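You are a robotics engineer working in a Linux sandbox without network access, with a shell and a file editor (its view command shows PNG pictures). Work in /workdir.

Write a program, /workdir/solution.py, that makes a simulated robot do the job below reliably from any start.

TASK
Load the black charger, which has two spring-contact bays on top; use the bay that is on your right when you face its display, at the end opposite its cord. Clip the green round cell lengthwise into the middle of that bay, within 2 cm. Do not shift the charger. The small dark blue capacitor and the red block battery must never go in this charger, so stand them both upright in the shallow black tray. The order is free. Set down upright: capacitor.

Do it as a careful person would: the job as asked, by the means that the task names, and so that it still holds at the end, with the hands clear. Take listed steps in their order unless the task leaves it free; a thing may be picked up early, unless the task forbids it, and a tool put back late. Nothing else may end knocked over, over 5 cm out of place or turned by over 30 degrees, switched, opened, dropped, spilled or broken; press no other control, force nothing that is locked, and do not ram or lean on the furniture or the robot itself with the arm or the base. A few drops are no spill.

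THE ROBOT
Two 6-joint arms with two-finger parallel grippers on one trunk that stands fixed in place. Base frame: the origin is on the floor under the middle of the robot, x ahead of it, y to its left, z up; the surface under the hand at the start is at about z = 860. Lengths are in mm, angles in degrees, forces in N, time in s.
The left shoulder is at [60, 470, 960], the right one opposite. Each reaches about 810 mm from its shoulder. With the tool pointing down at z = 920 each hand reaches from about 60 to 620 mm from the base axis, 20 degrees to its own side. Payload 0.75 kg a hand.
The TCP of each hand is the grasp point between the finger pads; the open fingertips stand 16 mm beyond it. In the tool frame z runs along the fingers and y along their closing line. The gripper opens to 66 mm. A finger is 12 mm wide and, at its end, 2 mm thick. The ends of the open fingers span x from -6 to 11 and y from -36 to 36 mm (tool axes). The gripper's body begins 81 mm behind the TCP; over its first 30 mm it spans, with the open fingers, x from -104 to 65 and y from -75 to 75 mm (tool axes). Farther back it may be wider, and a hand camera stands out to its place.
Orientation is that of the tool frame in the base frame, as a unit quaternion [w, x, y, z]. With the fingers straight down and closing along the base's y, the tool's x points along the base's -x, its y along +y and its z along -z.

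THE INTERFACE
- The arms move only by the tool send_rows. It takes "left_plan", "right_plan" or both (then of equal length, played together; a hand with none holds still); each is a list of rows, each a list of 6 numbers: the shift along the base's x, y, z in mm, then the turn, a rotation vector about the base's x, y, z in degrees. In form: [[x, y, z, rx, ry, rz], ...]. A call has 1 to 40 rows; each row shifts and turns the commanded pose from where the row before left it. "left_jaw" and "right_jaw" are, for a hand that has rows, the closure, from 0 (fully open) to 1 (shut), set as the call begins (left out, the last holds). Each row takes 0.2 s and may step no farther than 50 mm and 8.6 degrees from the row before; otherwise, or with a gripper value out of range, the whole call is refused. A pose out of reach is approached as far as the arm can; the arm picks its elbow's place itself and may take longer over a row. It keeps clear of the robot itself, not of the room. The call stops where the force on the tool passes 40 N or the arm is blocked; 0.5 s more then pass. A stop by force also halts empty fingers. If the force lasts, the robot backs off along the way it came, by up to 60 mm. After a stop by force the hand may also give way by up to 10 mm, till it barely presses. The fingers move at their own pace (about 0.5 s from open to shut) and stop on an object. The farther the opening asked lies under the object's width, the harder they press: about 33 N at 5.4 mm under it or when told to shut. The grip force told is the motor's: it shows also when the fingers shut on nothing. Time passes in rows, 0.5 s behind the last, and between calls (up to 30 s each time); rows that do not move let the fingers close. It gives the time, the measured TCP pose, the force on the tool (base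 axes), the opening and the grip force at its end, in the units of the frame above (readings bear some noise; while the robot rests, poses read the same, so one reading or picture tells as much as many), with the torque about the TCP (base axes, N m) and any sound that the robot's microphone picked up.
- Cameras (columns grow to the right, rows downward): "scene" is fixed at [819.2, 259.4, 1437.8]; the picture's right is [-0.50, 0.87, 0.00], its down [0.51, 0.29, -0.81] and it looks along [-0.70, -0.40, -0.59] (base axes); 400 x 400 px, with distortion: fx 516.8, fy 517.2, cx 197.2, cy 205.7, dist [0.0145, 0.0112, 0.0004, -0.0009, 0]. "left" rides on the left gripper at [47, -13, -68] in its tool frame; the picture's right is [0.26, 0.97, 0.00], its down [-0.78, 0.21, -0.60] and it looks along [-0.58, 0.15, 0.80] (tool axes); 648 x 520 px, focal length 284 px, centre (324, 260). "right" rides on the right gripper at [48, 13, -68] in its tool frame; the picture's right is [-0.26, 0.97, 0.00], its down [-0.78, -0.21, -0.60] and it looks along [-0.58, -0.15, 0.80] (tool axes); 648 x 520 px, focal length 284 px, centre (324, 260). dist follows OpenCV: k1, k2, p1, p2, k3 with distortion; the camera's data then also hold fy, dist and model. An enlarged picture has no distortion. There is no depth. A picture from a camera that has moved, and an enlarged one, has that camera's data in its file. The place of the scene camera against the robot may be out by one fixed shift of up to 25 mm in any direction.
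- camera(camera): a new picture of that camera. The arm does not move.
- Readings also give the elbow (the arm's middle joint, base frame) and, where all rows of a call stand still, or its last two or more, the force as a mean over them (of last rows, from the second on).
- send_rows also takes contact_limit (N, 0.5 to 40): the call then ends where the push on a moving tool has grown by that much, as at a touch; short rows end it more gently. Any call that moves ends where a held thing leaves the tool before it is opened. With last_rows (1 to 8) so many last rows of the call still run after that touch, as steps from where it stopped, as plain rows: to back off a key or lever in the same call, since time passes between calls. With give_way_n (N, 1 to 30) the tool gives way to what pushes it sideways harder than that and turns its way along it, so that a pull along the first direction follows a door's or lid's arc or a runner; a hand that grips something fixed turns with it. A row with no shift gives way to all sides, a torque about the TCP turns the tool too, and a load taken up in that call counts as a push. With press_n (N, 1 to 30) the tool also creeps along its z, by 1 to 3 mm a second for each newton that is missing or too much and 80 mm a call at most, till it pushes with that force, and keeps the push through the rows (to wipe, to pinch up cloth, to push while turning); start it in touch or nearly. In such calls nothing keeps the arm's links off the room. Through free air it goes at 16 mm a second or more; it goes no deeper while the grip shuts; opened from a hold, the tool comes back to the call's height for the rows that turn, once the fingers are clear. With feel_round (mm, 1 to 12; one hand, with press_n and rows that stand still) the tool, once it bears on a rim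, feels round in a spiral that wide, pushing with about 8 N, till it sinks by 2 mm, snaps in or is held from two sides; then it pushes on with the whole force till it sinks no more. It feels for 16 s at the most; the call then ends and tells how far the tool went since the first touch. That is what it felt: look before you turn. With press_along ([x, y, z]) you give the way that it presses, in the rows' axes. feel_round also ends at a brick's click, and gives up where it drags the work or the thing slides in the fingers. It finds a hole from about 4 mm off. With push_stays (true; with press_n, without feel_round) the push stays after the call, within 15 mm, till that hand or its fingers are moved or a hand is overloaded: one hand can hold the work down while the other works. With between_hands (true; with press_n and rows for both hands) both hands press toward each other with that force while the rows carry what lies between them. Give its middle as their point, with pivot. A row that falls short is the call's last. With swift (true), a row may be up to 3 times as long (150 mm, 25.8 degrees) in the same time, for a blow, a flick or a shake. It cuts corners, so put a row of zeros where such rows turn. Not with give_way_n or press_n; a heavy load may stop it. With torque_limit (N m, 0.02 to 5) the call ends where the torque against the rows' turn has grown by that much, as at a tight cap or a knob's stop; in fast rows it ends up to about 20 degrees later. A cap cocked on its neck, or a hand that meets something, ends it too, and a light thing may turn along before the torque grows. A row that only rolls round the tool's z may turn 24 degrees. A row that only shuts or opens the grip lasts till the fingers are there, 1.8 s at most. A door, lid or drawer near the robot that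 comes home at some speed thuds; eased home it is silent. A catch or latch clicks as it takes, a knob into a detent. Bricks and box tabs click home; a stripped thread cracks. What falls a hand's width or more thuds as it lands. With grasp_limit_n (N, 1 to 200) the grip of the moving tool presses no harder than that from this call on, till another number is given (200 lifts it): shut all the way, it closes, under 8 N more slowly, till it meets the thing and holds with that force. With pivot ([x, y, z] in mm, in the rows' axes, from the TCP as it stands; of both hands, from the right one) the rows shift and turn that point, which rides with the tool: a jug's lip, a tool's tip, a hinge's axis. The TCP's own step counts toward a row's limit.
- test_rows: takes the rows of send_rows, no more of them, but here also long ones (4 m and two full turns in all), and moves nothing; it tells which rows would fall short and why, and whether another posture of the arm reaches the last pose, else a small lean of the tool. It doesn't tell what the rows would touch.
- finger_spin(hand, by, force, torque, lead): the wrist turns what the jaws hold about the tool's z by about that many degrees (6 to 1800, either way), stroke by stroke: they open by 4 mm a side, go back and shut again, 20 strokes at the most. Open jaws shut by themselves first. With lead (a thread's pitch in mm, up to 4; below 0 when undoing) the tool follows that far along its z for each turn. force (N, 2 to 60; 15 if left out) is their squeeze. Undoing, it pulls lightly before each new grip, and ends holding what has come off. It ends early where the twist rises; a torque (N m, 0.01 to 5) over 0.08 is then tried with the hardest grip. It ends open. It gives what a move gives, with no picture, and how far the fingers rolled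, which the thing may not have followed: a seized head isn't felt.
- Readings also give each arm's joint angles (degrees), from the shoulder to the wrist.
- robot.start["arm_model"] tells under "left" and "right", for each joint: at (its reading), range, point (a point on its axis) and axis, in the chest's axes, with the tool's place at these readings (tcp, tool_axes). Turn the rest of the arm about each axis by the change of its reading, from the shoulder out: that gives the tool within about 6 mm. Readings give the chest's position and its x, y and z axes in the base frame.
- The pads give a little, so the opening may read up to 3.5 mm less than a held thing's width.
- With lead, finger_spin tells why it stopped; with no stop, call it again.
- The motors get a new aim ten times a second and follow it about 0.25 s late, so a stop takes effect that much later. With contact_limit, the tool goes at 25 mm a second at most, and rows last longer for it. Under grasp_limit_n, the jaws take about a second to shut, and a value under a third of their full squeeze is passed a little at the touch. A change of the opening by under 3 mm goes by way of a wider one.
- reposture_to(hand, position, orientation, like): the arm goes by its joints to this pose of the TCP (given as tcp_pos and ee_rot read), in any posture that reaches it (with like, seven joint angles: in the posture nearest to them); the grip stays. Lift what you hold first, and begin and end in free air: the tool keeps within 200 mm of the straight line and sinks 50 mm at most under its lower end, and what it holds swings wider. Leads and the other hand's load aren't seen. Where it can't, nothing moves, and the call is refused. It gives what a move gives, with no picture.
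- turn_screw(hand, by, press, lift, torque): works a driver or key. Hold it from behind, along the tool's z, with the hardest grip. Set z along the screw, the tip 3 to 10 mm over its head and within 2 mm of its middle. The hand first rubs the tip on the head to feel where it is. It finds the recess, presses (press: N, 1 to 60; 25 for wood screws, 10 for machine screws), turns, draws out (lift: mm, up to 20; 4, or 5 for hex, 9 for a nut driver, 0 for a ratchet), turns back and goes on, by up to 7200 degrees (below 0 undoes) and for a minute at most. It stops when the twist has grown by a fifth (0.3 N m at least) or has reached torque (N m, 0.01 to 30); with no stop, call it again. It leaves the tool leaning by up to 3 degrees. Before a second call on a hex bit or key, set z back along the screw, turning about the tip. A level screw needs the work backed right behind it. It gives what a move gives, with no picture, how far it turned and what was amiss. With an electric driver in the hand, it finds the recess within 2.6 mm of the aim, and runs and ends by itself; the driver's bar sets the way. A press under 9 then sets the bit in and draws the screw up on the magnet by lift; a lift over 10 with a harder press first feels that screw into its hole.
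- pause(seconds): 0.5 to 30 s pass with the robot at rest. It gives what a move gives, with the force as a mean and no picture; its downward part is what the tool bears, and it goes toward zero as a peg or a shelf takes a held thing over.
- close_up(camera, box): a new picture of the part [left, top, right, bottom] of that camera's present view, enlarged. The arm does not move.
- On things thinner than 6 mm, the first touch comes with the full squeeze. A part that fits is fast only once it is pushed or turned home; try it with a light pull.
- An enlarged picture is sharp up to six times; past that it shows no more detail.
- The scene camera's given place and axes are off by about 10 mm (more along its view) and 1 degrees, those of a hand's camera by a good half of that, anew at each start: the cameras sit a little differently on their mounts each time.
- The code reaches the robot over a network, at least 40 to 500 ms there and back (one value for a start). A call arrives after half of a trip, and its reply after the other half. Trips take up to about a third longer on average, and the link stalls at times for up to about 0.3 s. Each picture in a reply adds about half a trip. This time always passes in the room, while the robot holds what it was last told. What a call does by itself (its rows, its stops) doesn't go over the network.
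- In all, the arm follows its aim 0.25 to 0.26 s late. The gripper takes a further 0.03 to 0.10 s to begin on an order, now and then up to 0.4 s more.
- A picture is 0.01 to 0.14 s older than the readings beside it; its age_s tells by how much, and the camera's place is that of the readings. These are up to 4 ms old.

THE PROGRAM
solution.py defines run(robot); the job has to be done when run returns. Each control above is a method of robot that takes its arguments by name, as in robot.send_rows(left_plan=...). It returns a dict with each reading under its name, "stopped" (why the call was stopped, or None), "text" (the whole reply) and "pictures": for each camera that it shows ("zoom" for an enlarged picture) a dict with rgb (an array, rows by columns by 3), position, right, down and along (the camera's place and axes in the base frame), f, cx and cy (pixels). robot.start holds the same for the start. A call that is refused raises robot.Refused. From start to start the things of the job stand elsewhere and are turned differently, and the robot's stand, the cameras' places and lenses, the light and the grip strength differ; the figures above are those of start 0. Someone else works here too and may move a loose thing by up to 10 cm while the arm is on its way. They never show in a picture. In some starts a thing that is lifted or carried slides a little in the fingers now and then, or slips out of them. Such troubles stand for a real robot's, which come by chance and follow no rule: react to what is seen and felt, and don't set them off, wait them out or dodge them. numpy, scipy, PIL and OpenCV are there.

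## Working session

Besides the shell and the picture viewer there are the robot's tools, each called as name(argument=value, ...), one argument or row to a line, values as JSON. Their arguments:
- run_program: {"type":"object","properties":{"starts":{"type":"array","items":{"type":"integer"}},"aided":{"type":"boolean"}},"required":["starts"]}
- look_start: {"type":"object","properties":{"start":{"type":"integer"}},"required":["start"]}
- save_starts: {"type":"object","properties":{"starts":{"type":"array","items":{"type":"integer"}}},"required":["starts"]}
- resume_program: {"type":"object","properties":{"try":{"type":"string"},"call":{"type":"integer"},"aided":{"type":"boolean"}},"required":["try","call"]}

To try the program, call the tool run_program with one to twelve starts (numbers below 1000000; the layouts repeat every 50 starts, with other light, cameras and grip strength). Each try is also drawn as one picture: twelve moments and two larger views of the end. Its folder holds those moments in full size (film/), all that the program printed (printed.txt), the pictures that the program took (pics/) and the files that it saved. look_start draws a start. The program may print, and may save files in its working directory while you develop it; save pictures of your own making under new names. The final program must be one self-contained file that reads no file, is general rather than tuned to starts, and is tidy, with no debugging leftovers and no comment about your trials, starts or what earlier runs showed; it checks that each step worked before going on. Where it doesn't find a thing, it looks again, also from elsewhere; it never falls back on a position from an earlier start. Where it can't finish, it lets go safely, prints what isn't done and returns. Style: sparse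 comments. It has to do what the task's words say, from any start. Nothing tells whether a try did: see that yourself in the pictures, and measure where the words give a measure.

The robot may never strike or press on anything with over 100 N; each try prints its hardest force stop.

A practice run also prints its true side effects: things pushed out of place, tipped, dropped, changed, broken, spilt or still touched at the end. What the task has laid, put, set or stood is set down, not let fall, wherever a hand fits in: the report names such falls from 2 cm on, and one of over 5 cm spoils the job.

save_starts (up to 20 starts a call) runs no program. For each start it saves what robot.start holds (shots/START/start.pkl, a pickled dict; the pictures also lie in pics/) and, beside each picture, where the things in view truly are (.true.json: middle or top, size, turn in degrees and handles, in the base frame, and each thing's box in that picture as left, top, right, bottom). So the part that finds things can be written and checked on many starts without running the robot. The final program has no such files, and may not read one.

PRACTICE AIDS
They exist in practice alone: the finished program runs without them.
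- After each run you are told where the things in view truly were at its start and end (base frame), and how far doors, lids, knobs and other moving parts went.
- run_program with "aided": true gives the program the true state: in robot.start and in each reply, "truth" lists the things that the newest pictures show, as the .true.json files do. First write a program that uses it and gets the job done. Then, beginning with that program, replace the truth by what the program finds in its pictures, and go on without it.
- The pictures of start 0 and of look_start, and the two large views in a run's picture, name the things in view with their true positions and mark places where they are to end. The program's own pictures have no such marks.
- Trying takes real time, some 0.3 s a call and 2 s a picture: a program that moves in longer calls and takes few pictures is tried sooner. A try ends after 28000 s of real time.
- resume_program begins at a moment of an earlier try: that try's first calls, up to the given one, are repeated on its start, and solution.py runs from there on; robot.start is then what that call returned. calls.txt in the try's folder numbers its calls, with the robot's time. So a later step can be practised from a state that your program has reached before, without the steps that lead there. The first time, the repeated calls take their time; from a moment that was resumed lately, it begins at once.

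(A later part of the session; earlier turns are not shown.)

```bash
cd /workdir; for s in 3 10; do echo == $s; sed -n '/PLAN [0-9]* cell/,$p' runs/016_start$s/notes.txt | grep -v 'spot.*\(battery\|capacitor\)' | head -48 | cut -c1-165; done
```

```text
== 3
PLAN 149 cell right open 22 [ 330.7 -191.9  864.4] y101 p-28 r-19 bay cost 10.3
spot 152 right cell True [ 330.3 -190.2  867.3] z [ 0.  1. -0.] err [0.3 3.8 0.3]
spot 157 right cell True [ 329.6 -191.2  866.4] z [ 0.  1. -0.] err [-0.4  2.8 -0.6]
settle 160 [-1.1  1.4  0.4  0.4  0.1  0.3] F [-8.4 -6.5  1.3]
settle 162 [-0.  -0.6  0.  -0.2  0.   0.2] F [-9.1 -8.7  4.5]
grip 163 12.6 28.8 [ 331.5 -189.   866.3] y98 p-29 r-15
hold 166 share 1.00 36 [ 0.3  0.  -0.8] z [-49.5   0.3  28.9] err [ 0.5  3.4 -0.4] w 12.6
route 166 [ 328.6 -189.9  924.6] y98 p-29 r-15 > [496.1   2.3 925. ] y95 p-29 r-10 [ 0. -0.  0.]
learn 169 right charger share 1.00 68 miss [ 0.7  2.5 -0.6 -0.2 -0.6 -0.1] surprise 5.3 True [478.5   2.   -0.3]
hold 171 share 0.92 34 [ 0.6  0.1 -0.6] z [-49.4   0.2  29. ] err [-1.3  2.6 -0.9] w 12.5
settle 174 [ 0.4  0.2 -1.6  0.1  0.4  0.3] F [17.8 16.7 -1.7]
    ~ 176 rechargeable cell 497 1 907 yaw 3.0 tilt 29
grip 176 17.7 0.0 [494.4   2.7 912. ] y95 p-30 r-10
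learn 180 right charger share 0.79 96 miss [ 0.1  1.3 -0.1 -0.2  0.3  0.1] surprise 2.7 True [478.9   2.3  -0.3]
spot 182 right cell True [495.3   2.5 908.5] z [0.  1.  0.1] err [-1.7  1.5  1.5]
not yet 182 cell [16.4  0.2  6. ] [ 0.8 57.2  3.1] true [17.  1. 24.] [895.0, 919.0]
PRESS 182 right [494.9  -9.4 911.1] y95 p-29 r-10 stretch 551
learn 185 right charger share 0.79 102 miss [ 0.1  0.7  0.4 -0.4  0.4 -0. ] surprise 3.0 True [479.    2.5  -0.3]
spot 187 right cell True [495.3   2.3 908.5] z [0.  1.  0.1] err [-1.7  1.3  1.5]
settle 193 [-0.   0.2  0.6  0.8 -0.2  0.5] F [-16.6 -16.   -2.3]
push 195 (0, 3) [496.   -8.7 912. ] [ 9.9  9.8 12.8]
push 196 (3, 5) [495.3  -9.1 911.3] [-9.1 -6.2  6.3]
push 197 (5, 0) [495.8  -9.  911.3] [-4.3 -4.2  4.6]
learn 201 right charger share 0.80 104 miss [ 0.6 -0.  -0.  -0.1  0.  -0. ] surprise 1.8 True [478.9   2.4  -0.3]
spot 203 right cell True [496.3   1.6 907.4] z [-0.   1.   0.1] err [-0.7  0.6  1.4]
not yet 203 cell [17.3 -0.8  4.9] [-0.4 57.2  3.7] true [17.  1. 23.] [894.0, 918.0]
PRESS 203 right [495.   -9.3 911.1] y95 p-29 r-10 stretch 551
learn 206 right charger share 0.77 99 miss [ 0.4  0.7  0.1 -0.2  0.2  0. ] surprise 2.6 True [479.    2.4  -0.3]
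spot 208 right cell True [496.1   2.  907.2] z [-0.   1.   0.1] err [-0.9  1.   1.2]
settle 213 [ 0.6  0.3  1.1  0.8 -0.7 -0.1] F [-7.2 -7.6  1.7]
push 215 (0, 2) [496.3  -8.7 910.8] [-11.7  -9.9   1.3]
push 216 (2, 0) [496.4  -9.7 911.3] [-9.2 -7.5  2.1]
learn 220 right charger share 0.81 109 miss [-0.2  0.7 -0.  -0.1  0.   0. ] surprise 2.4 True [479.1   2.4  -0.2]
spot 222 right cell True [496.8   2.1 907.3] z [-0.   1.   0.1] err [-1.2  1.1  1.3]
not yet 222 cell [17.7 -0.3  4.8] [-0.3 57.2  4.1] true [18.  1. 23.] [894.0, 918.0]
PLAN 222 cell right open 30 [496.9   2.4 906.9] y93 p-33 r-5 bay cost 6.8
spot 225 right cell True [496.3   0.5 906.8] z [-0.   1.   0.1] err [-1.7 -0.5  0.8]
spot 229 right cell True [497.5   1.6 906. ] z [-0.   1.   0.1] err [-0.5  0.6  0. ]
settle 230 [ 0.  -0.4 -1.   0.1  0.7 -0.3] F [-22.9 -18.3  -4.5]
    ~ 232 CHARGER 480 1 883 yaw 0.0 tilt 0
    ~ 234 CHARGER 479 0 883 yaw 0.0 tilt 0
settle 234 [-0.  -0.8 -1.  -0.7 -0.4 -0.1] F [0.4 1.1 4.3]
    ~ 235 CHARGER 480 0 883 yaw 0.0 tilt 0
grip 235 12.4 29.7 [495.6   3.  906.2] y91 p-35 r0
    ~ 236 CHARGER 480 -2 883 yaw -1.0 tilt 0
hold 238 share 0.92 34 [0.5 0.  0.2] z [-49.8  -0.3  28.3] err [-1.3  1.5 -0.5] w 12.4
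route 238 [490.8  -1.2 927.7] y91 p-34 r0 > [496.6   2.7 926.5] y95 p-29 r-9 [ 0. -0.  0.]
learn 241 right charger share 1.00 72 miss [-0.2 -1.9 -0.4 -0.1 -0.6 -1.6] surprise 24.7 True [478.1   1.9  -0.4]
== 10
PLAN 154 cell left open 30 [414.8 -19.7 863.2] y88 p19 r-5 bay cost 2.6
spot 158 left cell True [415.3 -18.7 866. ] z [-0.  1.  0.] err [-3.7 -3.7 -1. ]
spot 162 left cell True [414.7 -18.1 865. ] z [0. 1. 0.] err [-4.3 -3.1 -2. ]
settle 163 [ 0.6 -0.2 -0.8  0.5  0.3  0.3] F [-13.6  17.3  -2. ]
settle 164 [ 0.8 -0.1 -0.1  0.   0.2 -0.3] F [-13.1  16.8   0.8]
grip 165 12.7 29.3 [415.  -20.7 862.6] y90 p20 r0
hold 168 share 1.00 54 [-0.8  0.1 -3.3] z [-53.6  -0.  -20.2] err [-4.8 -3.9 -2.6] w 12.7
route 168 [412.3 -19.7 922.5] y89 p19 r0 > [444.1  94.8 922.2] y89 p20 r0 [ 0. -0.  0.]
learn 171 left charger share 0.98 55 miss [-0.5 -0.5 -0.5  0.3 -0.7  0. ] surprise 2.4 True [425.7  96.7  -0. ]
hold 173 share 0.98 53 [-0.7  0.  -3.4] z [-53.9  -0.  -19.4] err [-4.6 -3.6 -1.5] w 12.7
settle 176 [ 0.4  0.2  2.3  0.1 -0.2  0.2] F [-5.   5.   2.1]
    ~ 178 rechargeable cell 449 101 907 yaw 0.0 tilt 9
grip 178 17.6 0.2 [443.8  94.7 909.8] y90 p19 r0
learn 182 left charger share 0.99 142 miss [-0.2  0.1 -0.3  0.  -0.9  0.2] surprise 3.1 True [425.4  96.6   0.1]
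spot 184 left cell True [443.6  98.  906.5] z [-0.   1.   0.2] err [-5.4 -3.  -0.5]
not yet 184 cell [18.2  1.3  4. ] [-0.  56.4 10.3] true [19.  1. 24.] [897.0, 918.0]
PRESS 184 left [442.9  75.7 909.6] y90 p9 r0 stretch 547
learn 187 left charger share 0.99 143 miss [-0.2 -0.2  0.4 -0.1 -0.9 -0. ] surprise 2.8 True [425.3  96.6   0.1]
spot 189 left cell True [443.6  97.6 907.2] z [-0.   1.   0.1] err [-5.4 -3.4  0.2]
settle 190 [ 0.2 -0.3  0.7 -0.4  0.1 -0.2] F [ 3.5 -2.2  5.5]
push 192 (0, 2) [443.9  75.4 909.5] [-2.8  3.9  5.6]
push 193 (2, 0) [443.5  75.3 909.7] [ 6.1 -3.9 10.2]
learn 197 left charger share 0.98 141 miss [-0.3 -0.3 -0.1  0.3 -1.1 -0.2] surprise 4.6 True [425.   96.9   0.1]
spot 199 left cell True [442.4  98.4 903.7] z [0.  1.  0.1] err [-5.6 -2.6 -2.3]
not yet 199 cell [17.5  1.5  1.2] [ 0.1 56.9  6.7] true [18.  1. 23.] [896.0, 916.0]
PRESS 199 left [442.5  76.  909.6] y90 p9 r0 stretch 547
learn 202 left charger share 0.99 142 miss [ 0.3 -0.2  0.4  0.1 -0.5 -0.1] surprise 1.8 True [425.1  96.7   0.1]
spot 204 left cell True [443.1  97.9 904.7] z [0.  1.  0.1] err [-4.9 -3.1 -1.3]
settle 205 [ 0.5 -0.2  2.4 -0.3 -0.  -0.2] F [ 3.  -1.6  6.1]
push 207 (0, 2) [441.3  75.  910.7] [-3.1  4.8  3.8]
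push 208 (2, 0) [441.1  74.8 911. ] [-15.3  15.5  -3. ]
learn 212 left charger share 0.96 138 miss [-0.3 -0.2  0.1  0.3 -1.  -0.2] surprise 3.7 True [424.9  96.7   0.1]
spot 214 left cell True [442.4  98.3 903.9] z [-0.   1.   0.1] err [-5.6 -2.7 -2.1]
not yet 214 cell [17.5  1.5  1.4] [-0.1 57.   6.2] true [18.  1. 23.] [896.0, 916.0]
PRINT no hand has a safe way to move the cell
learn 217 left charger share 0.97 139 miss [-0.1 -0.4  0.3  0.2 -0.9 -0.2] surprise 3.1 True [424.9  96.7   0.1]
spot 219 left cell True [442.7  97.8 904.7] z [-0.   1.   0.1] err [-5.3 -3.2 -1.3]
not yet 219 cell [17.8  1.1  2.2] [-0.1 57.1  5.3] true [18.  1. 23.] [896.0, 916.0]
PRESS 219 left [442.4  75.8 909.6] y90 p9 r0 stretch 547
learn 222 left charger share 0.99 142 miss [ 0.1 -0.3  0.5 -0.1 -0.5 -0.1] surprise 1.6 True [425.   96.6   0.2]
spot 224 left cell True [443.   97.8 904.9] z [0.  1.  0.1] err [-5.  -3.2 -1.1]
settle 225 [ 0.1  0.2  1.4 -0.4 -0.1  0.1] F [ 1.9 -0.8  6.6]
push 227 (0, 2) [442.7  74.5 909.4] [ 4.8 -2.5  6.2]
push 228 (2, 0) [441.8  74.3 909.7] [-15.5  15.   -3.7]
learn 232 left charger share 0.96 138 miss [-0.3 -0.3  0.3  0.3 -1.  -0.2] surprise 3.7 True [424.9  96.6   0.2]
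spot 234 left cell True [441.4  98.3 903.8] z [0.  1.  0.1] err [-5.6 -2.7 -2.2]
not yet 234 cell [16.6  1.6  1.3] [ 0.4 56.9  6.7] true [17.  1. 23.] [896.0, 916.0]
PRESS 234 left [442.4  75.7 909.6] y90 p9 r0 stretch 547
```

```bash
cd /workdir && wc -l src/*.py dev/*.py && ls runs && cat src/10_geom.py src/20_view.py
```

```text
    95 src/10_geom.py
   154 src/20_view.py
   191 src/30_arm.py
   142 src/40_fixtures.py
   157 src/50_things.py
   263 src/60_room.py
   155 src/70_plan.py
   236 src/80_job.py
    17 dev/a1.py
    22 dev/a10.py
    10 dev/a11.py
    39 dev/a12.py
    20 dev/a2.py
    21 dev/a3.py
    85 dev/a4.py
    37 dev/a5.py
    39 dev/a6.py
    26 dev/a7.py
    15 dev/a8.py
    34 dev/a9.py
    39 dev/b1.py
    14 dev/b2.py
    30 dev/b3.py
    16 dev/b4.py
    24 dev/b5.py
    24 dev/b6.py
    14 dev/b7.py
    13 dev/b8.py
    28 dev/b9.py
    32 dev/base.py
    12 dev/c1.py
    12 dev/c2.py
    51 dev/charger.py
    27 dev/e10.py
    12 dev/e2.py
    32 dev/e3.py
    25 dev/e4.py
    22 dev/e5.py
    11 dev/e6.py
    14 dev/e7.py
    27 dev/e8.py
    20 dev/e9.py
    21 dev/env.py
    33 dev/kin.py
    14 dev/logs.py
     5 dev/mk.py
    10 dev/mont.py
     1 dev/none.py
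    93 dev/rec.py
     6 dev/show.py
    12 dev/summ.py
    13 dev/summ2.py
     9 dev/tile.py
  2474 total
003_start0
004_start0
004_start3
005_start0
005_start19
005_start5
005_start6
006_start2
006_start9
007_start2
008_start2
009_start10
009_start3
010_start0
011_start0
012_start0
013_start0
014_start0
015_start0
016_start10
016_start3
"""Clips the green cell into the charger's right bay and stands the capacitor and the block battery in the tray."""
import itertools

import cv2
import numpy as np
from scipy.spatial.transform import Rotation

X, Y, Z = np.eye(3)
TABLE = 860.0
HANDS = ("left", "right")


class Trouble(Exception):
    pass


# ---------------------------------------------------------------- geometry

def unit(v):
    v = np.asarray(v, float)
    return v / np.maximum(np.linalg.norm(v, axis=-1, keepdims=True), 1e-12)


def turn(degrees):
    """Rotation matrix of a rotation vector in degrees."""
    v = np.radians(np.asarray(degrees, float))
    x, y, z = unit(v)
    angle, k = np.linalg.norm(v), np.array([[0, -z, y], [z, 0, -x], [-y, x, 0]])
    return np.eye(3) + np.sin(angle) * k + (1 - np.cos(angle)) * k @ k


def turn_of(matrix):
    return Rotation.from_matrix(matrix).as_rotvec(degrees=True)


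def angle_between(a, b):
    return np.degrees(np.arccos(np.clip(unit(a) @ unit(b), -1, 1)))


def turn_between(a, b):
    return turn(unit(np.cross(a, b)) * angle_between(a, b))


def heading(v):
    return np.degrees(np.arctan2(v[1], v[0]))


class Pose:
    def __init__(self, p=(0, 0, 0), R=np.eye(3)):
        self.p, self.R = np.array(p, float), np.array(R, float)

    def __matmul__(self, other):
        return Pose(self.R @ other.p + self.p, self.R @ other.R)

    def __call__(self, points):
        return np.asarray(points, float) @ self.R.T + self.p

    def inverse(self):
        return Pose(-self.R.T @ self.p, self.R.T)

    def moved(self, shift=(0, 0, 0), degrees=(0, 0, 0)):
        return Pose(self.p + shift, turn(degrees) @ self.R)

    def step_to(self, other):
        return np.r_[other.p - self.p, turn_of(other.R @ self.R.T)]


class Box:
    def __init__(self, pose, low, high):
        self.pose, self.low, self.high = pose, np.array(low, float), np.array(high, float)
        self.top = pose(box_corners(low, high))[:, 2].max()

    def distance(self, points):
        local = (points - self.pose.p) @ self.pose.R
        return np.linalg.norm(np.maximum(np.maximum(local - self.high, self.low - local), 0), axis=-1)


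def level_grid(low, high, z, step):
    x, y = np.meshgrid(np.arange(low[0], high[0], step), np.arange(low[1], high[1], step))
    return np.dstack([x, y, np.full_like(x, z, dtype=float)])


def box_corners(low, high):
    return np.array(list(itertools.product(*zip(low, high))), float)


def ring(radius, z, count=24):
    a = np.linspace(0, 2 * np.pi, count, endpoint=False)
    return np.c_[radius * np.cos(a), radius * np.sin(a), np.full(count, z)]


def rounded_rectangle(half_x, half_y, radius, z):
    arc = ring(radius, z, 16) @ turn(Z * 11.25).T
    return arc + np.sign(arc) * [half_x - radius, half_y - radius, 0]


# ---------------------------------------------------------------- pictures

TABLE_TINT = np.exp([0.16, 0.0, -0.30])
MIXES = {"grey": (-2.0, 0, 1.5), "green": (-2.0, 2.0, 0), "red": (2.0, -2.0, 0),
         "blue": (-2.2, 0, 2.2), "light": (0.33, 0.33, 0.33), "dark": (-0.5, -0.5, 0.25)}


def table_colour(rgb):
    """Median colour of the tan bench top in a picture."""
    log = np.log(rgb[::3, ::3].astype(np.float32) + 6)
    a, b = log[..., 0] - log[..., 1], log[..., 1] - log[..., 2]
    tan = (a > 0.02) & (a < 0.35) & (b > 0.14) & (b < 0.55) & (log[..., 1] > 4.2)
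    return np.exp(np.median(log[tan], axis=0)) if tan.mean() > 0.03 else None


def camera_pose(picture):
    axes = np.transpose([picture[name] for name in ("right", "down", "along")])
    return Pose(picture["position"], Rotation.from_matrix(axes).as_matrix())


class View:
    """A picture, white-balanced on the bench top, with its camera's pose."""

    def __init__(self, picture, pose, table):
        self.pose, self.f = pose, picture["f"]
        self.centre = np.array([picture["cx"], picture["cy"]], float)
        rgb = picture["rgb"]
        if "dist" in picture:
            lens = np.array([[self.f, 0, self.centre[0]], [0, self.f, self.centre[1]], [0, 0, 1]])
            rgb = cv2.undistort(rgb, lens, np.array(picture["dist"], float))
        seen = table_colour(rgb)
        level = table[1] if seen is None else seen[1]
        gain = TABLE_TINT * table[1] / table / level
        self.rgb = (cv2.GaussianBlur(rgb.astype(np.float32), (0, 0), 0.8) + 6) * gain.astype(np.float32)
        self.size = np.array(rgb.shape[1::-1])
        self.hidden = np.zeros(rgb.shape[:2], np.uint8)

    def project(self, points):
        v = (np.asarray(points, float) - self.pose.p) @ self.pose.R
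        return v[..., :2] / np.maximum(v[..., 2:], 1.0) * self.f + self.centre

    def ray(self, pixels):
        v = (np.asarray(pixels, float) - self.centre) / self.f
        return np.concatenate([v, np.ones_like(v[..., :1])], axis=-1) @ self.pose.R.T

    def on_level(self, pixels, z):
        ray = self.ray(pixels)
        return self.pose.p + ray * (z - self.pose.p[2]) / np.minimum(ray[..., 2:], -1e-3)

    def scale(self, point):
        """Pixels per mm at a point."""
        return self.f / max((point - self.pose.p) @ self.pose.R[:, 2], 1.0)

    def channel(self, name):
        return self.rgb @ np.float32(MIXES[name])

    def mask(self, name):
        red, green, blue = np.moveaxis(np.log(self.rgb), -1, 0)
        a, b = red - green, green - blue
        return {"green": lambda: (a < -0.2) & (b > 0.08) & (b < 0.75),
                "red": lambda: (a > 0.45) & (b < 0.5),
                "blue": lambda: (b < -0.14) & (a > -0.22) & (a < 0.15) & (green < -0.35),
                "grey": lambda: ((a + b < 0.24) | (green < -0.95)) & (a < 0.3) & (a > -0.15) & (b > -0.2),
                "bench": lambda: (a > -0.02) & (a < 0.4) & (a + b > 0.24) & (green > -0.9)}[name]()

    def sample(self, image, pixels, outside=np.nan):
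        xy = np.float32(pixels - 0.5)
        return cv2.remap(np.float32(image), xy[..., 0], xy[..., 1], cv2.INTER_LINEAR, borderValue=outside)

    def sees(self, points):
        pixels = self.project(np.atleast_2d(points))
        return self.sample(self.hidden, pixels[None], 1)[0] == 0

    def fill(self, image, points, margin=0.0):
        hull = cv2.convexHull(np.int32(np.clip(self.project(points), -4000, 4000)))
        cv2.fillConvexPoly(image, hull, 1)
        if margin >= 0.5:
            cv2.polylines(image, [hull], True, 1, int(2 * margin))
        return image

    def hide(self, points, margin=0.0):
        self.fill(self.hidden, points, margin)


def along(a, b, channel, inside, spacing=3.0, trim=1.0):
    """Sample points on a straight edge; the channel is high towards `inside`, or has any step if that is None."""
    a, b = np.array(a, float), np.array(b, float)
    length, way = np.linalg.norm(b - a), unit(b - a)
    count = max(1, round((length - 2 * trim) / spacing))
    return [(a + way * (trim + (length - 2 * trim) * (i + 0.5) / count), way, channel, inside) for i in range(count)]


def outline(points, eye, channel, spacing=3.0):
    """Sample points on the outline of a convex body as seen from `eye`."""
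    middle = points.mean(axis=0)
    view = (points - eye) @ turn_between(Z, unit(middle - eye))
    hull = points[cv2.convexHull(np.float32(1000 * view[:, :2] / view[:, 2:]), returnPoints=False)[:, 0]]
    return [sample for a, b in zip(hull, np.roll(hull, 1, axis=0))
            for sample in along(a, b, channel, middle, spacing / np.linalg.norm(np.cross(unit(b - a), unit(a - eye))), 0)]


def find_edges(view, pose, samples, reach, least):
    """For each sample, the nearest strong step across its edge: model points, normals, pixels found, number visible."""
    points, ways = (np.array([s[i] for s in samples]) for i in (0, 1))
    signed = np.array([s[3] is not None for s in samples])
    inside = np.array([s[0] if s[3] is None else s[3] for s in samples])
    channels = np.array([s[2] for s in samples])
    pixels = view.project(pose(points))
    normals = unit(view.project(pose(points + 0.1 * ways)) - pixels) @ [[0, -1], [1, 0]]
    normals[np.sum(normals * (view.project(pose(points + 0.02 * (inside - points))) - pixels), axis=1) > 0] *= -1
    offsets = np.arange(-reach - 2, reach + 2.01, 0.5)
    lines = pixels[:, None] + offsets[None, :, None] * normals[:, None]
    profile = np.zeros(lines.shape[:2], np.float32)
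    for name in set(channels):
        profile[channels == name] = view.sample(view.channel(name), lines[channels == name])
    profile[view.sample(view.hidden, lines, 1) > 0] = np.nan
    steps, offsets = profile[:, :-6] - profile[:, 6:], offsets[3:-3]
    visible = np.isfinite(steps[:, len(offsets) // 2])
    steps = np.nan_to_num(np.where(signed[:, None], steps, np.abs(steps)))
    score = np.sqrt(np.maximum(steps, 0)) * (1 - 0.4 * (offsets / offsets[-1]) ** 2)
    best = score.argmax(axis=1)
    peak = steps[np.arange(len(best)), best]
    weight = np.maximum(steps - 0.6 * peak[:, None], 0) * (np.abs(offsets - offsets[best, None]) <= 2.5)
    found = pixels + normals * (weight @ offsets / np.maximum(weight.sum(axis=1), 1e-9))[:, None]
    good = visible & (peak > least) & (best > 0) & (best < len(offsets) - 1)
    return points[good], normals[good], found[good], visible.sum()


class Fit:
    def __init__(self, pose, share=0.0, count=0, information=np.zeros((6, 6))):
        self.pose, self.share, self.count, self.information = pose, share, count, information


def fit_edges(view, pose, model, spread, reaches, least=0.1):
    """Moves a model onto the picture's edges; `spread` is the doubt in its pose (mm, degrees), `reaches` in mm."""
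    start, prior = pose, np.diag(1 / np.square(spread)) if np.ndim(spread) == 1 else np.linalg.inv(spread)
    for reach in reaches:
        reach = max(reach * view.scale(pose.p), 2.0)
        points, normals, found, visible = find_edges(view, pose, model(pose.inverse()(view.pose.p)), reach, least)
        if len(points) < 8:
            return Fit(start)
        for width in (max(reach / share, 1.0) for share in (1, 1.5, 2, 3, 4)):
            def miss(trial):
                return np.sum((view.project(trial(points)) - found) * normals, axis=1)
            error = miss(pose)
            slopes = np.array([miss(pose.moved(d[:3], d[3:])) - error for d in 0.01 * np.eye(6)]).T / 0.01
            weight = 1 / (1 + (error / width) ** 2) ** 2 / (3 + width)
            information = slopes.T @ (slopes * weight[:, None])
            step = -np.linalg.solve(information + prior, slopes.T @ (weight * error) + prior @ start.step_to(pose))
            pose = pose.moved(step[:3], step[3:])
    count = int(np.sum(np.abs(error) < max(1.5, 0.42 * view.scale(pose.p))))
    return Fit(pose, count / max(visible, 1), count, information)
```

```bash
cd /workdir && cat src/30_arm.py src/80_job.py
```

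```text
# ---------------------------------------------------------------- arms

JOINTS = [0, 1, 3, 4, 5, 6]
DOWN = turn(Y * 180)
TIP_AT = np.array([3.5, 0.0, 17.0])
FULL_OPENING = 66.0
LONGEST_STRETCH = 583.0
STIFFNESS = np.radians([100, 265, 227, 40, 50, 15]) * 1000


def finger(opening, side, height=62.0):
    """Corners of one finger in the tip frame, whose origin lies between the fingertips."""
    return np.array([(x, side * (opening / 2 + y), -h) for h in (0, height)
                     for x in (5 + 0.194 * h, -5 - 0.353 * h) for y in (0.1 * h, 1.6 + 0.457 * h)])


def knuckle(opening, side):
    """The rounded base of a finger."""
    section = np.vstack([ring(19, 0, 12)[:, :2] + [2, -66], [[-40, -55], [-40, -100]]])
    return np.array([(x, side * (opening / 2 + y), z) for x, z in section for y in (11, 66)])


class Arm:
    """Kinematics and motion of one arm. Poses are true poses of the tip frame; joint angles are as read."""

    def __init__(self, robot, name):
        self.robot, self.name, self.sign = robot, name, 1 if name == "left" else -1
        model = robot.start["arm_model"][name]
        chest = Pose(robot.start["chest position"], np.transpose(robot.start["chest axes"]))
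        self.at, self.range = np.array(model["at"])[JOINTS], np.array(model["range"])[JOINTS]
        self.pivots = chest(np.array(model["point"])[JOINTS])
        self.axes = unit(np.array(model["axis"])[JOINTS] @ chest.R.T)
        self.rest = chest @ Pose(model["tcp"], Rotation.from_matrix(np.transpose(model["tool_axes"])).as_matrix())
        self.shoulder, self.waist_sign = self.pivots[1], np.sign(self.axes[0, 2])
        self.roll_sign = np.sign(self.axes[5] @ self.rest.R[:, 2])
        self.errors = np.zeros(12)
        self.play_side, self.halted = np.zeros(6), None
        self.load, self.held = None, None
        self.read(robot.start)
        self.mount = self.tip.inverse() @ camera_pose(robot.start["pictures"][name])

    def read(self, reply):
        w, x, y, z = reply[self.name + "_ee_rot"]
        pose = Pose(reply[self.name + "_tcp_pos"], Rotation.from_quat([x, y, z, w]).as_matrix())
        self.q = self.invert(pose, np.array(reply[self.name + "_joint angles"])[JOINTS])
        self.opening = reply[self.name + "_grip_width"]

    def chain(self, q):
        """TCP pose for joint angles, with each joint's axis and a point on it."""
        link, axes, pivots = Pose(), [], []
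        for axis, pivot, angle in zip(self.axes, self.pivots, q - self.at):
            axes.append(link.R @ axis)
            pivots.append(link(pivot))
            rotation = turn(axis * angle)
            link = link @ Pose(pivot - rotation @ pivot, rotation)
        return link @ self.rest, np.array(axes), np.array(pivots)

    def invert(self, goal, q):
        for _ in range(30):
            pose, axes, pivots = self.chain(q)
            miss = pose.step_to(goal) * [1, 1, 1, 3, 3, 3]
            if np.abs(miss).max() < 0.01:
                break
            slopes = np.vstack([np.radians(np.cross(axes, pose.p - pivots)).T, 3 * axes.T])
            step = np.linalg.solve(slopes.T @ slopes + 1e-3 * np.eye(6), slopes.T @ miss)
            q = q + step * min(1, 20 / np.abs(step).max())
        return q

    def tip_at(self, q, errors=None):
        errors = self.errors if errors is None else errors
        return self.chain(q + errors[:6])[0] @ Pose(TIP_AT + errors[6:9], turn(errors[9:]))

    @property
    def tip(self):
        return self.tip_at(self.q)

    def solve(self, pose, seed=None):
        """Joint angles for a tip pose, or None where the arm can't take it."""
        tcp = pose @ Pose(TIP_AT + self.errors[6:9], turn(self.errors[9:])).inverse()
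        if seed is None:
            seed = np.array([self.waist_sign * heading(tcp.p - self.shoulder), 15, 75, 0, 80, 0])
            seed[5] = turn_of(self.chain(seed)[0].R.T @ tcp.R)[2] * self.roll_sign
            q = self.invert(tcp, seed) - self.errors[:6]
            q[5] = (q[5] + 180) % 360 - 180
        else:
            q = self.invert(tcp, seed + self.errors[:6]) - self.errors[:6]
        exact = np.abs(self.tip_at(q).step_to(pose)).max() < 0.5
        return q if exact and np.all(q > self.range[:, 0] + 4) and np.all(q < self.range[:, 1] - 4) else None

    def stretch(self, positions, pointing):
        """Distance from the shoulder to the wrist."""
        return np.linalg.norm(positions - pointing * (200 + TIP_AT[2]) - self.shoulder, axis=-1)

    def above(self, pose, height, way=Z):
        """A pose raised by a height along a way, and drawn in where it would otherwise stretch the arm too far."""
        limit = max(self.stretch(pose.p, pose.R[:, 2]), LONGEST_STRETCH - 10)
        pose = pose.moved(way * height / way[2])
        excess = max(self.stretch(pose.p, pose.R[:, 2]) - limit, 0)
        return pose.moved(1.08 * excess * unit((self.shoulder - pose.p) * [1, 1, 0]))

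    def backed(self, pose, height):
        return self.above(pose, height, pose.R[:, 2])

    def aim(self, q, side, push):
        """The command that holds the joints at q against their sag and friction while the tip pushes straight down."""
        pose, axes, pivots = self.chain(q)
        wrist, hand = (-np.cross(axes, lever)[:, 2] for lever in ((pivots[4] - pivots) / 100, pose.R[:, 2]))
        sag = wrist * [0, 0.25, 0.16, 0, 0, 0] + hand * [0, 0.35, 0, 0.75, 0.72, 0]
        play = np.array([0.14, 0.52 + 0.14 * wrist[1], 0.42, 0.12, 0.28, 0.12])
        strain = -push * np.cross(axes, pose(TIP_AT) - pivots)[:, 2] / STIFFNESS
        return self.chain(q - sag + side * play + strain)[0]

    def line(self, q, goal, speed, bend=np.zeros(3)):
        """Joint angles along a line to a tip pose, one set for each row; the wrist rolls the way its range allows."""
        start = self.tip_at(q)
        end = self.solve(goal, q if np.linalg.norm(start.step_to(goal)[3:]) < 30 else None)
        if end is None:
            raise Trouble(f"the {self.name} hand can't reach {goal.p.round()}")
        roll = turn_of((turn_between(start.R[:, 2], goal.R[:, 2]) @ start.R).T @ goal.R)[2]
        by_joints = (end[5] - q[5]) * self.roll_sign - (end[0] - q[0]) * self.waist_sign
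        roll += 360 * round((by_joints - roll) / 360)
        lean = turn_of(goal.R @ turn(-Z * roll) @ start.R.T)
        rows = max(np.linalg.norm(goal.p - start.p + 3 * bend) / (0.2 * speed), (abs(roll) + np.linalg.norm(lean)) / 7)
        shares = np.linspace(0, 1, int(np.ceil(rows)) + 1)[1:]
        if rows > 1:
            shares = np.r_[shares[0] / 3, shares[:-1], 1 - shares[0] / 3, 1]
        path = [q]
        for t in shares:
            pose = Pose(start.p + t * (goal.p - start.p + 4 * (1 - t) * bend), turn(t * lean) @ start.R @ turn(Z * t * roll))
            step = self.solve(pose, path[-1])
            if step is None:
                return [q + t * (end - q) for t in shares]
            path.append(step)
        return path[1:]

    def send(self, rows, **options):
        reply = self.robot.send_rows(**{self.name + "_plan": [[float(v) for v in row] for row in rows]}, **options)
        self.read(reply)
        return reply

    def play(self, path, push=(0, 0), **options):
        """Sends a path of joint angles as rows; along it the downward push goes from one value (N) to another."""
        q, side = self.q, self.play_side
        command, rows = self.halted or self.aim(q, side, push[0]), []
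        for point, force in zip(path, np.linspace(*push, len(path) + 1)[1:]):
            side = np.where(np.abs(point - q) > 0.04, np.sign(point - q), side)
            target, q = self.aim(point, side, force), point
            step = command.step_to(target)
            parts = int(max(np.linalg.norm(step[:3]) / 49, np.linalg.norm(step[3:]) / 8.5)) + 1
            rows += [step / parts] * parts
            command = target
        self.play_side, self.halted = side, None
        for first in range(0, len(rows), 40):
            stopped = self.send(rows[first:first + 40], **options)["stopped"]
            if stopped:
                self.play_side, self.halted = np.zeros(6), self.chain(self.q)[0]
                raise Trouble(f"the {self.name} hand was stopped: {stopped}")

    def move(self, *goals, speed=150.0, **options):
        path = [self.q]
        for goal in goals:
            path += self.line(path[-1], goal, speed)
        self.play(path[1:], **options)

    def nudge(self, miss, weights):
        """One small correction, by those joints that spoil it least with their friction."""
        _, axes, pivots = self.chain(self.q)
        slopes = np.vstack([np.radians(np.cross(axes, self.tip.p - pivots)).T, axes.T]) * weights[:, None]
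        choices = []
        for moving in itertools.product((0, 1), repeat=6):
            used = slopes * moving
            step = np.linalg.solve(used.T @ used + 0.01 * np.eye(6), used.T @ miss)
            scatter = np.where(step * self.play_side > 0, 0.05, [0.1, 0.2, 0.25, 0.12, 0.15, 0.12])
            choices.append((np.sum((miss - used @ step) ** 2) + np.sum((used * scatter) ** 2), step))
        self.play([self.q + min(choices, key=lambda choice: choice[0])[1]])

    def settle(self, goal, within, tries, vertical=0.7):
        """Corrects what the soft joints left over; `vertical` is how much the height counts."""
        weights = np.array([1, 1, vertical, 0.5, 0.5, 0.5])
        for _ in range(tries):
            miss = self.tip.step_to(goal) * weights
            if np.linalg.norm(miss) > within:
                self.nudge(miss, weights)

    def jaw(self, opening):
        return {self.name + "_jaw": float(np.clip(1 - opening / FULL_OPENING, 0, 1))}

    def grip(self, opening, rows=1, **options):
        self.send([np.zeros(6)] * rows, **self.jaw(opening), **options)


# ---------------------------------------------------------------- the job

ATTEMPTS = 8


class Job:
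    def __init__(self, robot):
        self.room, self.actions, self.troubles = Room(robot), 0, (Trouble, robot.Refused)
        self.done = dict.fromkeys(self.room.things, False)

    def fixture_for(self, thing):
        return self.room.charger if isinstance(thing, Cell) else self.room.tray

    def in_bay(self, thing, within, tilt):
        """Whether the cell lies along the right bay, its middle no farther from the seat than given (across, along, up)."""
        charger = self.room.charger
        offset = (thing.pose.p - charger.seated.p) @ charger.pose.R
        angle = angle_between(thing.pose.R[:, 2], charger.seated.R[:, 2])
        return isinstance(thing, Cell) and np.all(np.abs(offset) < within) and min(angle, 180 - angle) < tilt

    def arrived(self, thing):
        if isinstance(thing, Cell):
            return self.in_bay(thing, (3, 3, 2.2), 4.5)
        return thing.upright and self.room.tray.covers(thing.pose.p, -10)

    def inspect(self, thing):
        """Finds a thing; near its goal, it and the goal are measured from the same place."""
        room, fixture = self.room, self.fixture_for(thing)
        if thing.pose is None or not fixture.covers(thing.pose.p):
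            room.search(thing)
            if not fixture.covers(thing.pose.p, 15):
                return
        arm = room.busy
        if arm and np.linalg.norm(arm.tip.p - thing.pose.p) < 140 and room.sight(arm, fixture, fixture.pose.p) and room.spot(arm, thing):
            return
        arm = room.nearest_arm(fixture.pose.p)
        for yaw in (0, -70, 65):
            if room.view_fixture(arm, fixture, fixture.pose.p, yaw, 185) and room.spot(arm, thing):
                return
        room.find_fixture(arm, fixture)
        room.search(thing)

    def confirm(self, arm, thing, grasp, within, others=()):
        """The tip pose for a grasp after a new look, or None if the thing isn't where it was."""
        room, before = self.room, thing.pose
        view = room.look(arm)
        if not room.spot(arm, thing, view):
            room.search(thing)
            return None
        for other in others:
            room.spot(arm, other, view)
        planner = Planner(room, thing)
        tip, _ = planner.best(arm, planner.here(), grasp.pose, grasp.opening)
        if tip is not None and np.linalg.norm(thing.pose.p - before.p) < within and angle_between(tip.R[:, 1], arm.tip.R[:, 1]) < 25:
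            return tip
        return None

    def reach(self, thing):
        """Puts an open hand round the thing, looking twice on the way; returns hand, grasp and the site to go to."""
        room = self.room
        for _ in range(6):
            arm, grasp, tip, site = Planner(room, thing).plan()
            room.travel(arm, arm.backed(tip, 75))
            tip = self.confirm(arm, thing, grasp, 18, [other for other in room.things if other is not thing])
            if tip is None:
                continue
            clear = thing.pose(thing.body)[:, 2].max() + 9 - tip.p[2]
            arm.move(arm.backed(tip, clear), **arm.jaw(grasp.opening))
            tip = self.confirm(arm, thing, grasp, 6)
            if tip is not None:
                arm.settle(arm.backed(tip, clear), 1.5, 3, vertical=0.3)
                arm.move(tip, speed=50)
                arm.settle(tip, 1.3, 3)
                return arm, grasp, site
        raise Trouble(f"the {thing.name} never showed twice in the same place")

    def take(self, thing):
        arm, grasp, site = self.reach(thing)
        arm.grip(0, rows=3)
        if abs(arm.opening + 1.2 - grasp.width) > 3.5:
            raise Trouble(f"the fingers closed to {arm.opening:.0f} mm on the {thing.name}")
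        held = arm.tip.inverse() @ thing.pose
        arm.load, arm.held = thing, Pose(held.p * [1, 0, 1], held.R)
        arm.move(arm.above(arm.tip, 15), speed=60)
        self.check_hold(arm)
        return arm, site

    def check_hold(self, arm):
        """Makes sure that the load is still between the fingers, and measures how it sits there."""
        room, thing = self.room, arm.load
        if arm.opening < 8:
            raise Trouble(f"the {thing.name} slipped out of the fingers")
        close = room.zoom(room.look(arm), arm.tip(arm.held(thing.body)), 12, at_load=True)
        close.pose = arm.mount
        fit = fit_edges(close, arm.held, thing.edges, [4, 0.7, 4, 2, 8, 2], [5, 3, 1.5, 1])
        if fit.share > 0.6 and fit.count > 12:
            arm.held = fit.pose
        return fit

    def target(self, arm, site):
        """The tip pose that leaves the load on a site, as things stand now."""
        planner = Planner(self.room, arm.load)
        tip, _ = planner.best(arm, site if site.kind == "bench" else planner.goal(), arm.held.inverse(), arm.opening + 6)
        if tip is None:
            raise Trouble(f"the {arm.name} hand can't set the {arm.load.name} down as it holds it")
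        return planner, tip

    def carry(self, arm, site):
        """Brings the load over a site and checks both; returns the tip pose that leaves it there."""
        room, fixture = self.room, self.fixture_for(arm.load)
        (planner, tip), found = self.target(arm, site), site.kind == "bench"
        for _ in range(4):
            first, last, bend = planner.route(arm, arm.held, tip)
            path = arm.line(arm.q, first, 80)
            arm.play(path + arm.line(path[-1], last, 100, bend))
            there = site.kind != "bench" and room.sight(arm, fixture, fixture.pose.p) or found
            if not there:
                room.find_fixture(arm, fixture)
                found = True
            self.check_hold(arm)
            before, (planner, tip) = tip, self.target(arm, site)
            if there and np.linalg.norm(tip.p - before.p) < 12 and angle_between(tip.R[:, 0], before.R[:, 0]) < 20:
                return tip
        raise Trouble(f"the place for the {arm.load.name} keeps changing")

    def deliver(self, arm, site):
        thing, tip = arm.load, self.carry(arm, site)
        if site.kind == "bay":
            arm.move(tip.moved(Z * 6), speed=50)
            arm.settle(tip.moved(Z * 6), 0.8, 5, vertical=0.2)
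            arm.move(tip, speed=30)
        else:
            arm.move(tip.moved(Z * 9), speed=60)
            arm.settle(tip.moved(Z * 9), 2.5, 2, vertical=0.3)
            arm.move(tip.moved(-Z * 2.5), speed=30)
        thing.pose = arm.tip @ arm.held
        thing.relays += site.kind == "bench"
        self.let_go(arm, 5 if site.kind == "bay" else 10)

    def let_go(self, arm, gap):
        arm.load = None
        arm.grip(arm.opening + gap, rows=2)
        arm.move(arm.backed(arm.tip, 32), speed=60)
        arm.move(arm.backed(arm.tip, 35), **arm.jaw(FULL_OPENING))

    def press(self, cell):
        """Pushes the cell down past the spring, with a fingertip on either side of its back."""
        room = self.room
        arm, home = Planner(room, cell).plan_press()
        hold = room.charger.seated.inverse() @ home
        room.travel(arm, arm.backed(home, 60))
        if not (room.sight(arm, room.charger, room.charger.pose.p) and room.spot(arm, cell) and self.in_bay(cell, (4.5, 6, 9), 22)):
            raise Trouble("the cell doesn't show in the bay")
        seated = room.charger.seated
        home = seated @ hold
        lying = cell.pose.p - 16 * cell.pose.R[:, 2] * np.sign(cell.pose.R[:, 2] @ seated.R[:, 2])
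        touch = home.moved(lying - seated((0, 0, -16)))
        arm.move(touch.moved(Z * 7), speed=60, **arm.jaw(STRADDLE))
        arm.settle(touch.moved(Z * 7), 0.9, 5, vertical=0.2)
        arm.move(touch, home, speed=30)
        push = 0
        while arm.tip.p[2] > home.p[2] + 1.5 and push < 22:
            arm.play([arm.q] * 2, push=(push, push + 3))
            push += 3
        arm.play([arm.q] * 2, push=(push, push + 2))
        arm.play([arm.q] * 3, push=(push + 2, 0))
        arm.move(arm.above(arm.tip, 14), speed=40)
        arm.move(arm.backed(arm.tip, 45), **arm.jaw(FULL_OPENING))

    def recover(self):
        """After trouble: sets down what is held, and takes the hand clear."""
        arm = self.room.busy
        if arm is None:
            return
        arm.send([np.zeros(6)] * 2)
        if arm.load and arm.opening > 8:
            try:
                return self.deliver(arm, Planner(self.room, arm.load).bench())
            except Trouble as trouble:
                print(trouble)
            arm.send([np.zeros(6)] * 2)
        if arm.load and arm.opening > 8:
            self.lower_load(arm)
        if arm.tip.p[2] < CRUISE - 15:
            self.let_go(arm, 8)
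        arm.load = None

    def lower_load(self, arm):
        """Lowers the load onto whatever lies under it."""
        room, pose = self.room, arm.tip @ arm.held
        floor = max([TABLE] + [fixture.floor for fixture in (room.tray, room.charger) if fixture.covers(pose.p)])
        arm.move(arm.tip.moved(Z * (floor - 2 - arm.load.bottom(pose))), speed=30)

    def finish(self, thing):
        """Works on a thing until a look shows it where it belongs."""
        presses = 0
        for attempt in range(ATTEMPTS + 1):
            try:
                self.inspect(thing)
                if self.arrived(thing) or attempt == ATTEMPTS:
                    return self.arrived(thing)
                self.actions += 1
                if self.in_bay(thing, (4.5, 6, 9), 22) and (presses := presses + 1) % 3:
                    self.press(thing)
                else:
                    self.deliver(*self.take(thing))
            except self.troubles as trouble:
                print(trouble)
                self.recover()
        return False

    def work(self):
        """Goes over the three things till a whole round finds nothing to do."""
        room = self.room
        room.calibrate()
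        for thing in room.things:
            room.spot(room.busy, thing) or room.spot(None, thing)
        for _ in range(4):
            before = self.actions
            for thing in room.things:
                self.done[thing] = self.finish(thing)
            if self.actions == before:
                break


def run(robot):
    job = Job(robot)
    for step in (job.work, job.recover, lambda: job.room.busy and job.room.park(job.room.busy)):
        try:
            step()
        except job.troubles as trouble:
            print(trouble)
    for thing, done in job.done.items():
        print(f"{'Done' if done else 'NOT done'}: the {thing.name} in the {job.fixture_for(thing).name}")
```

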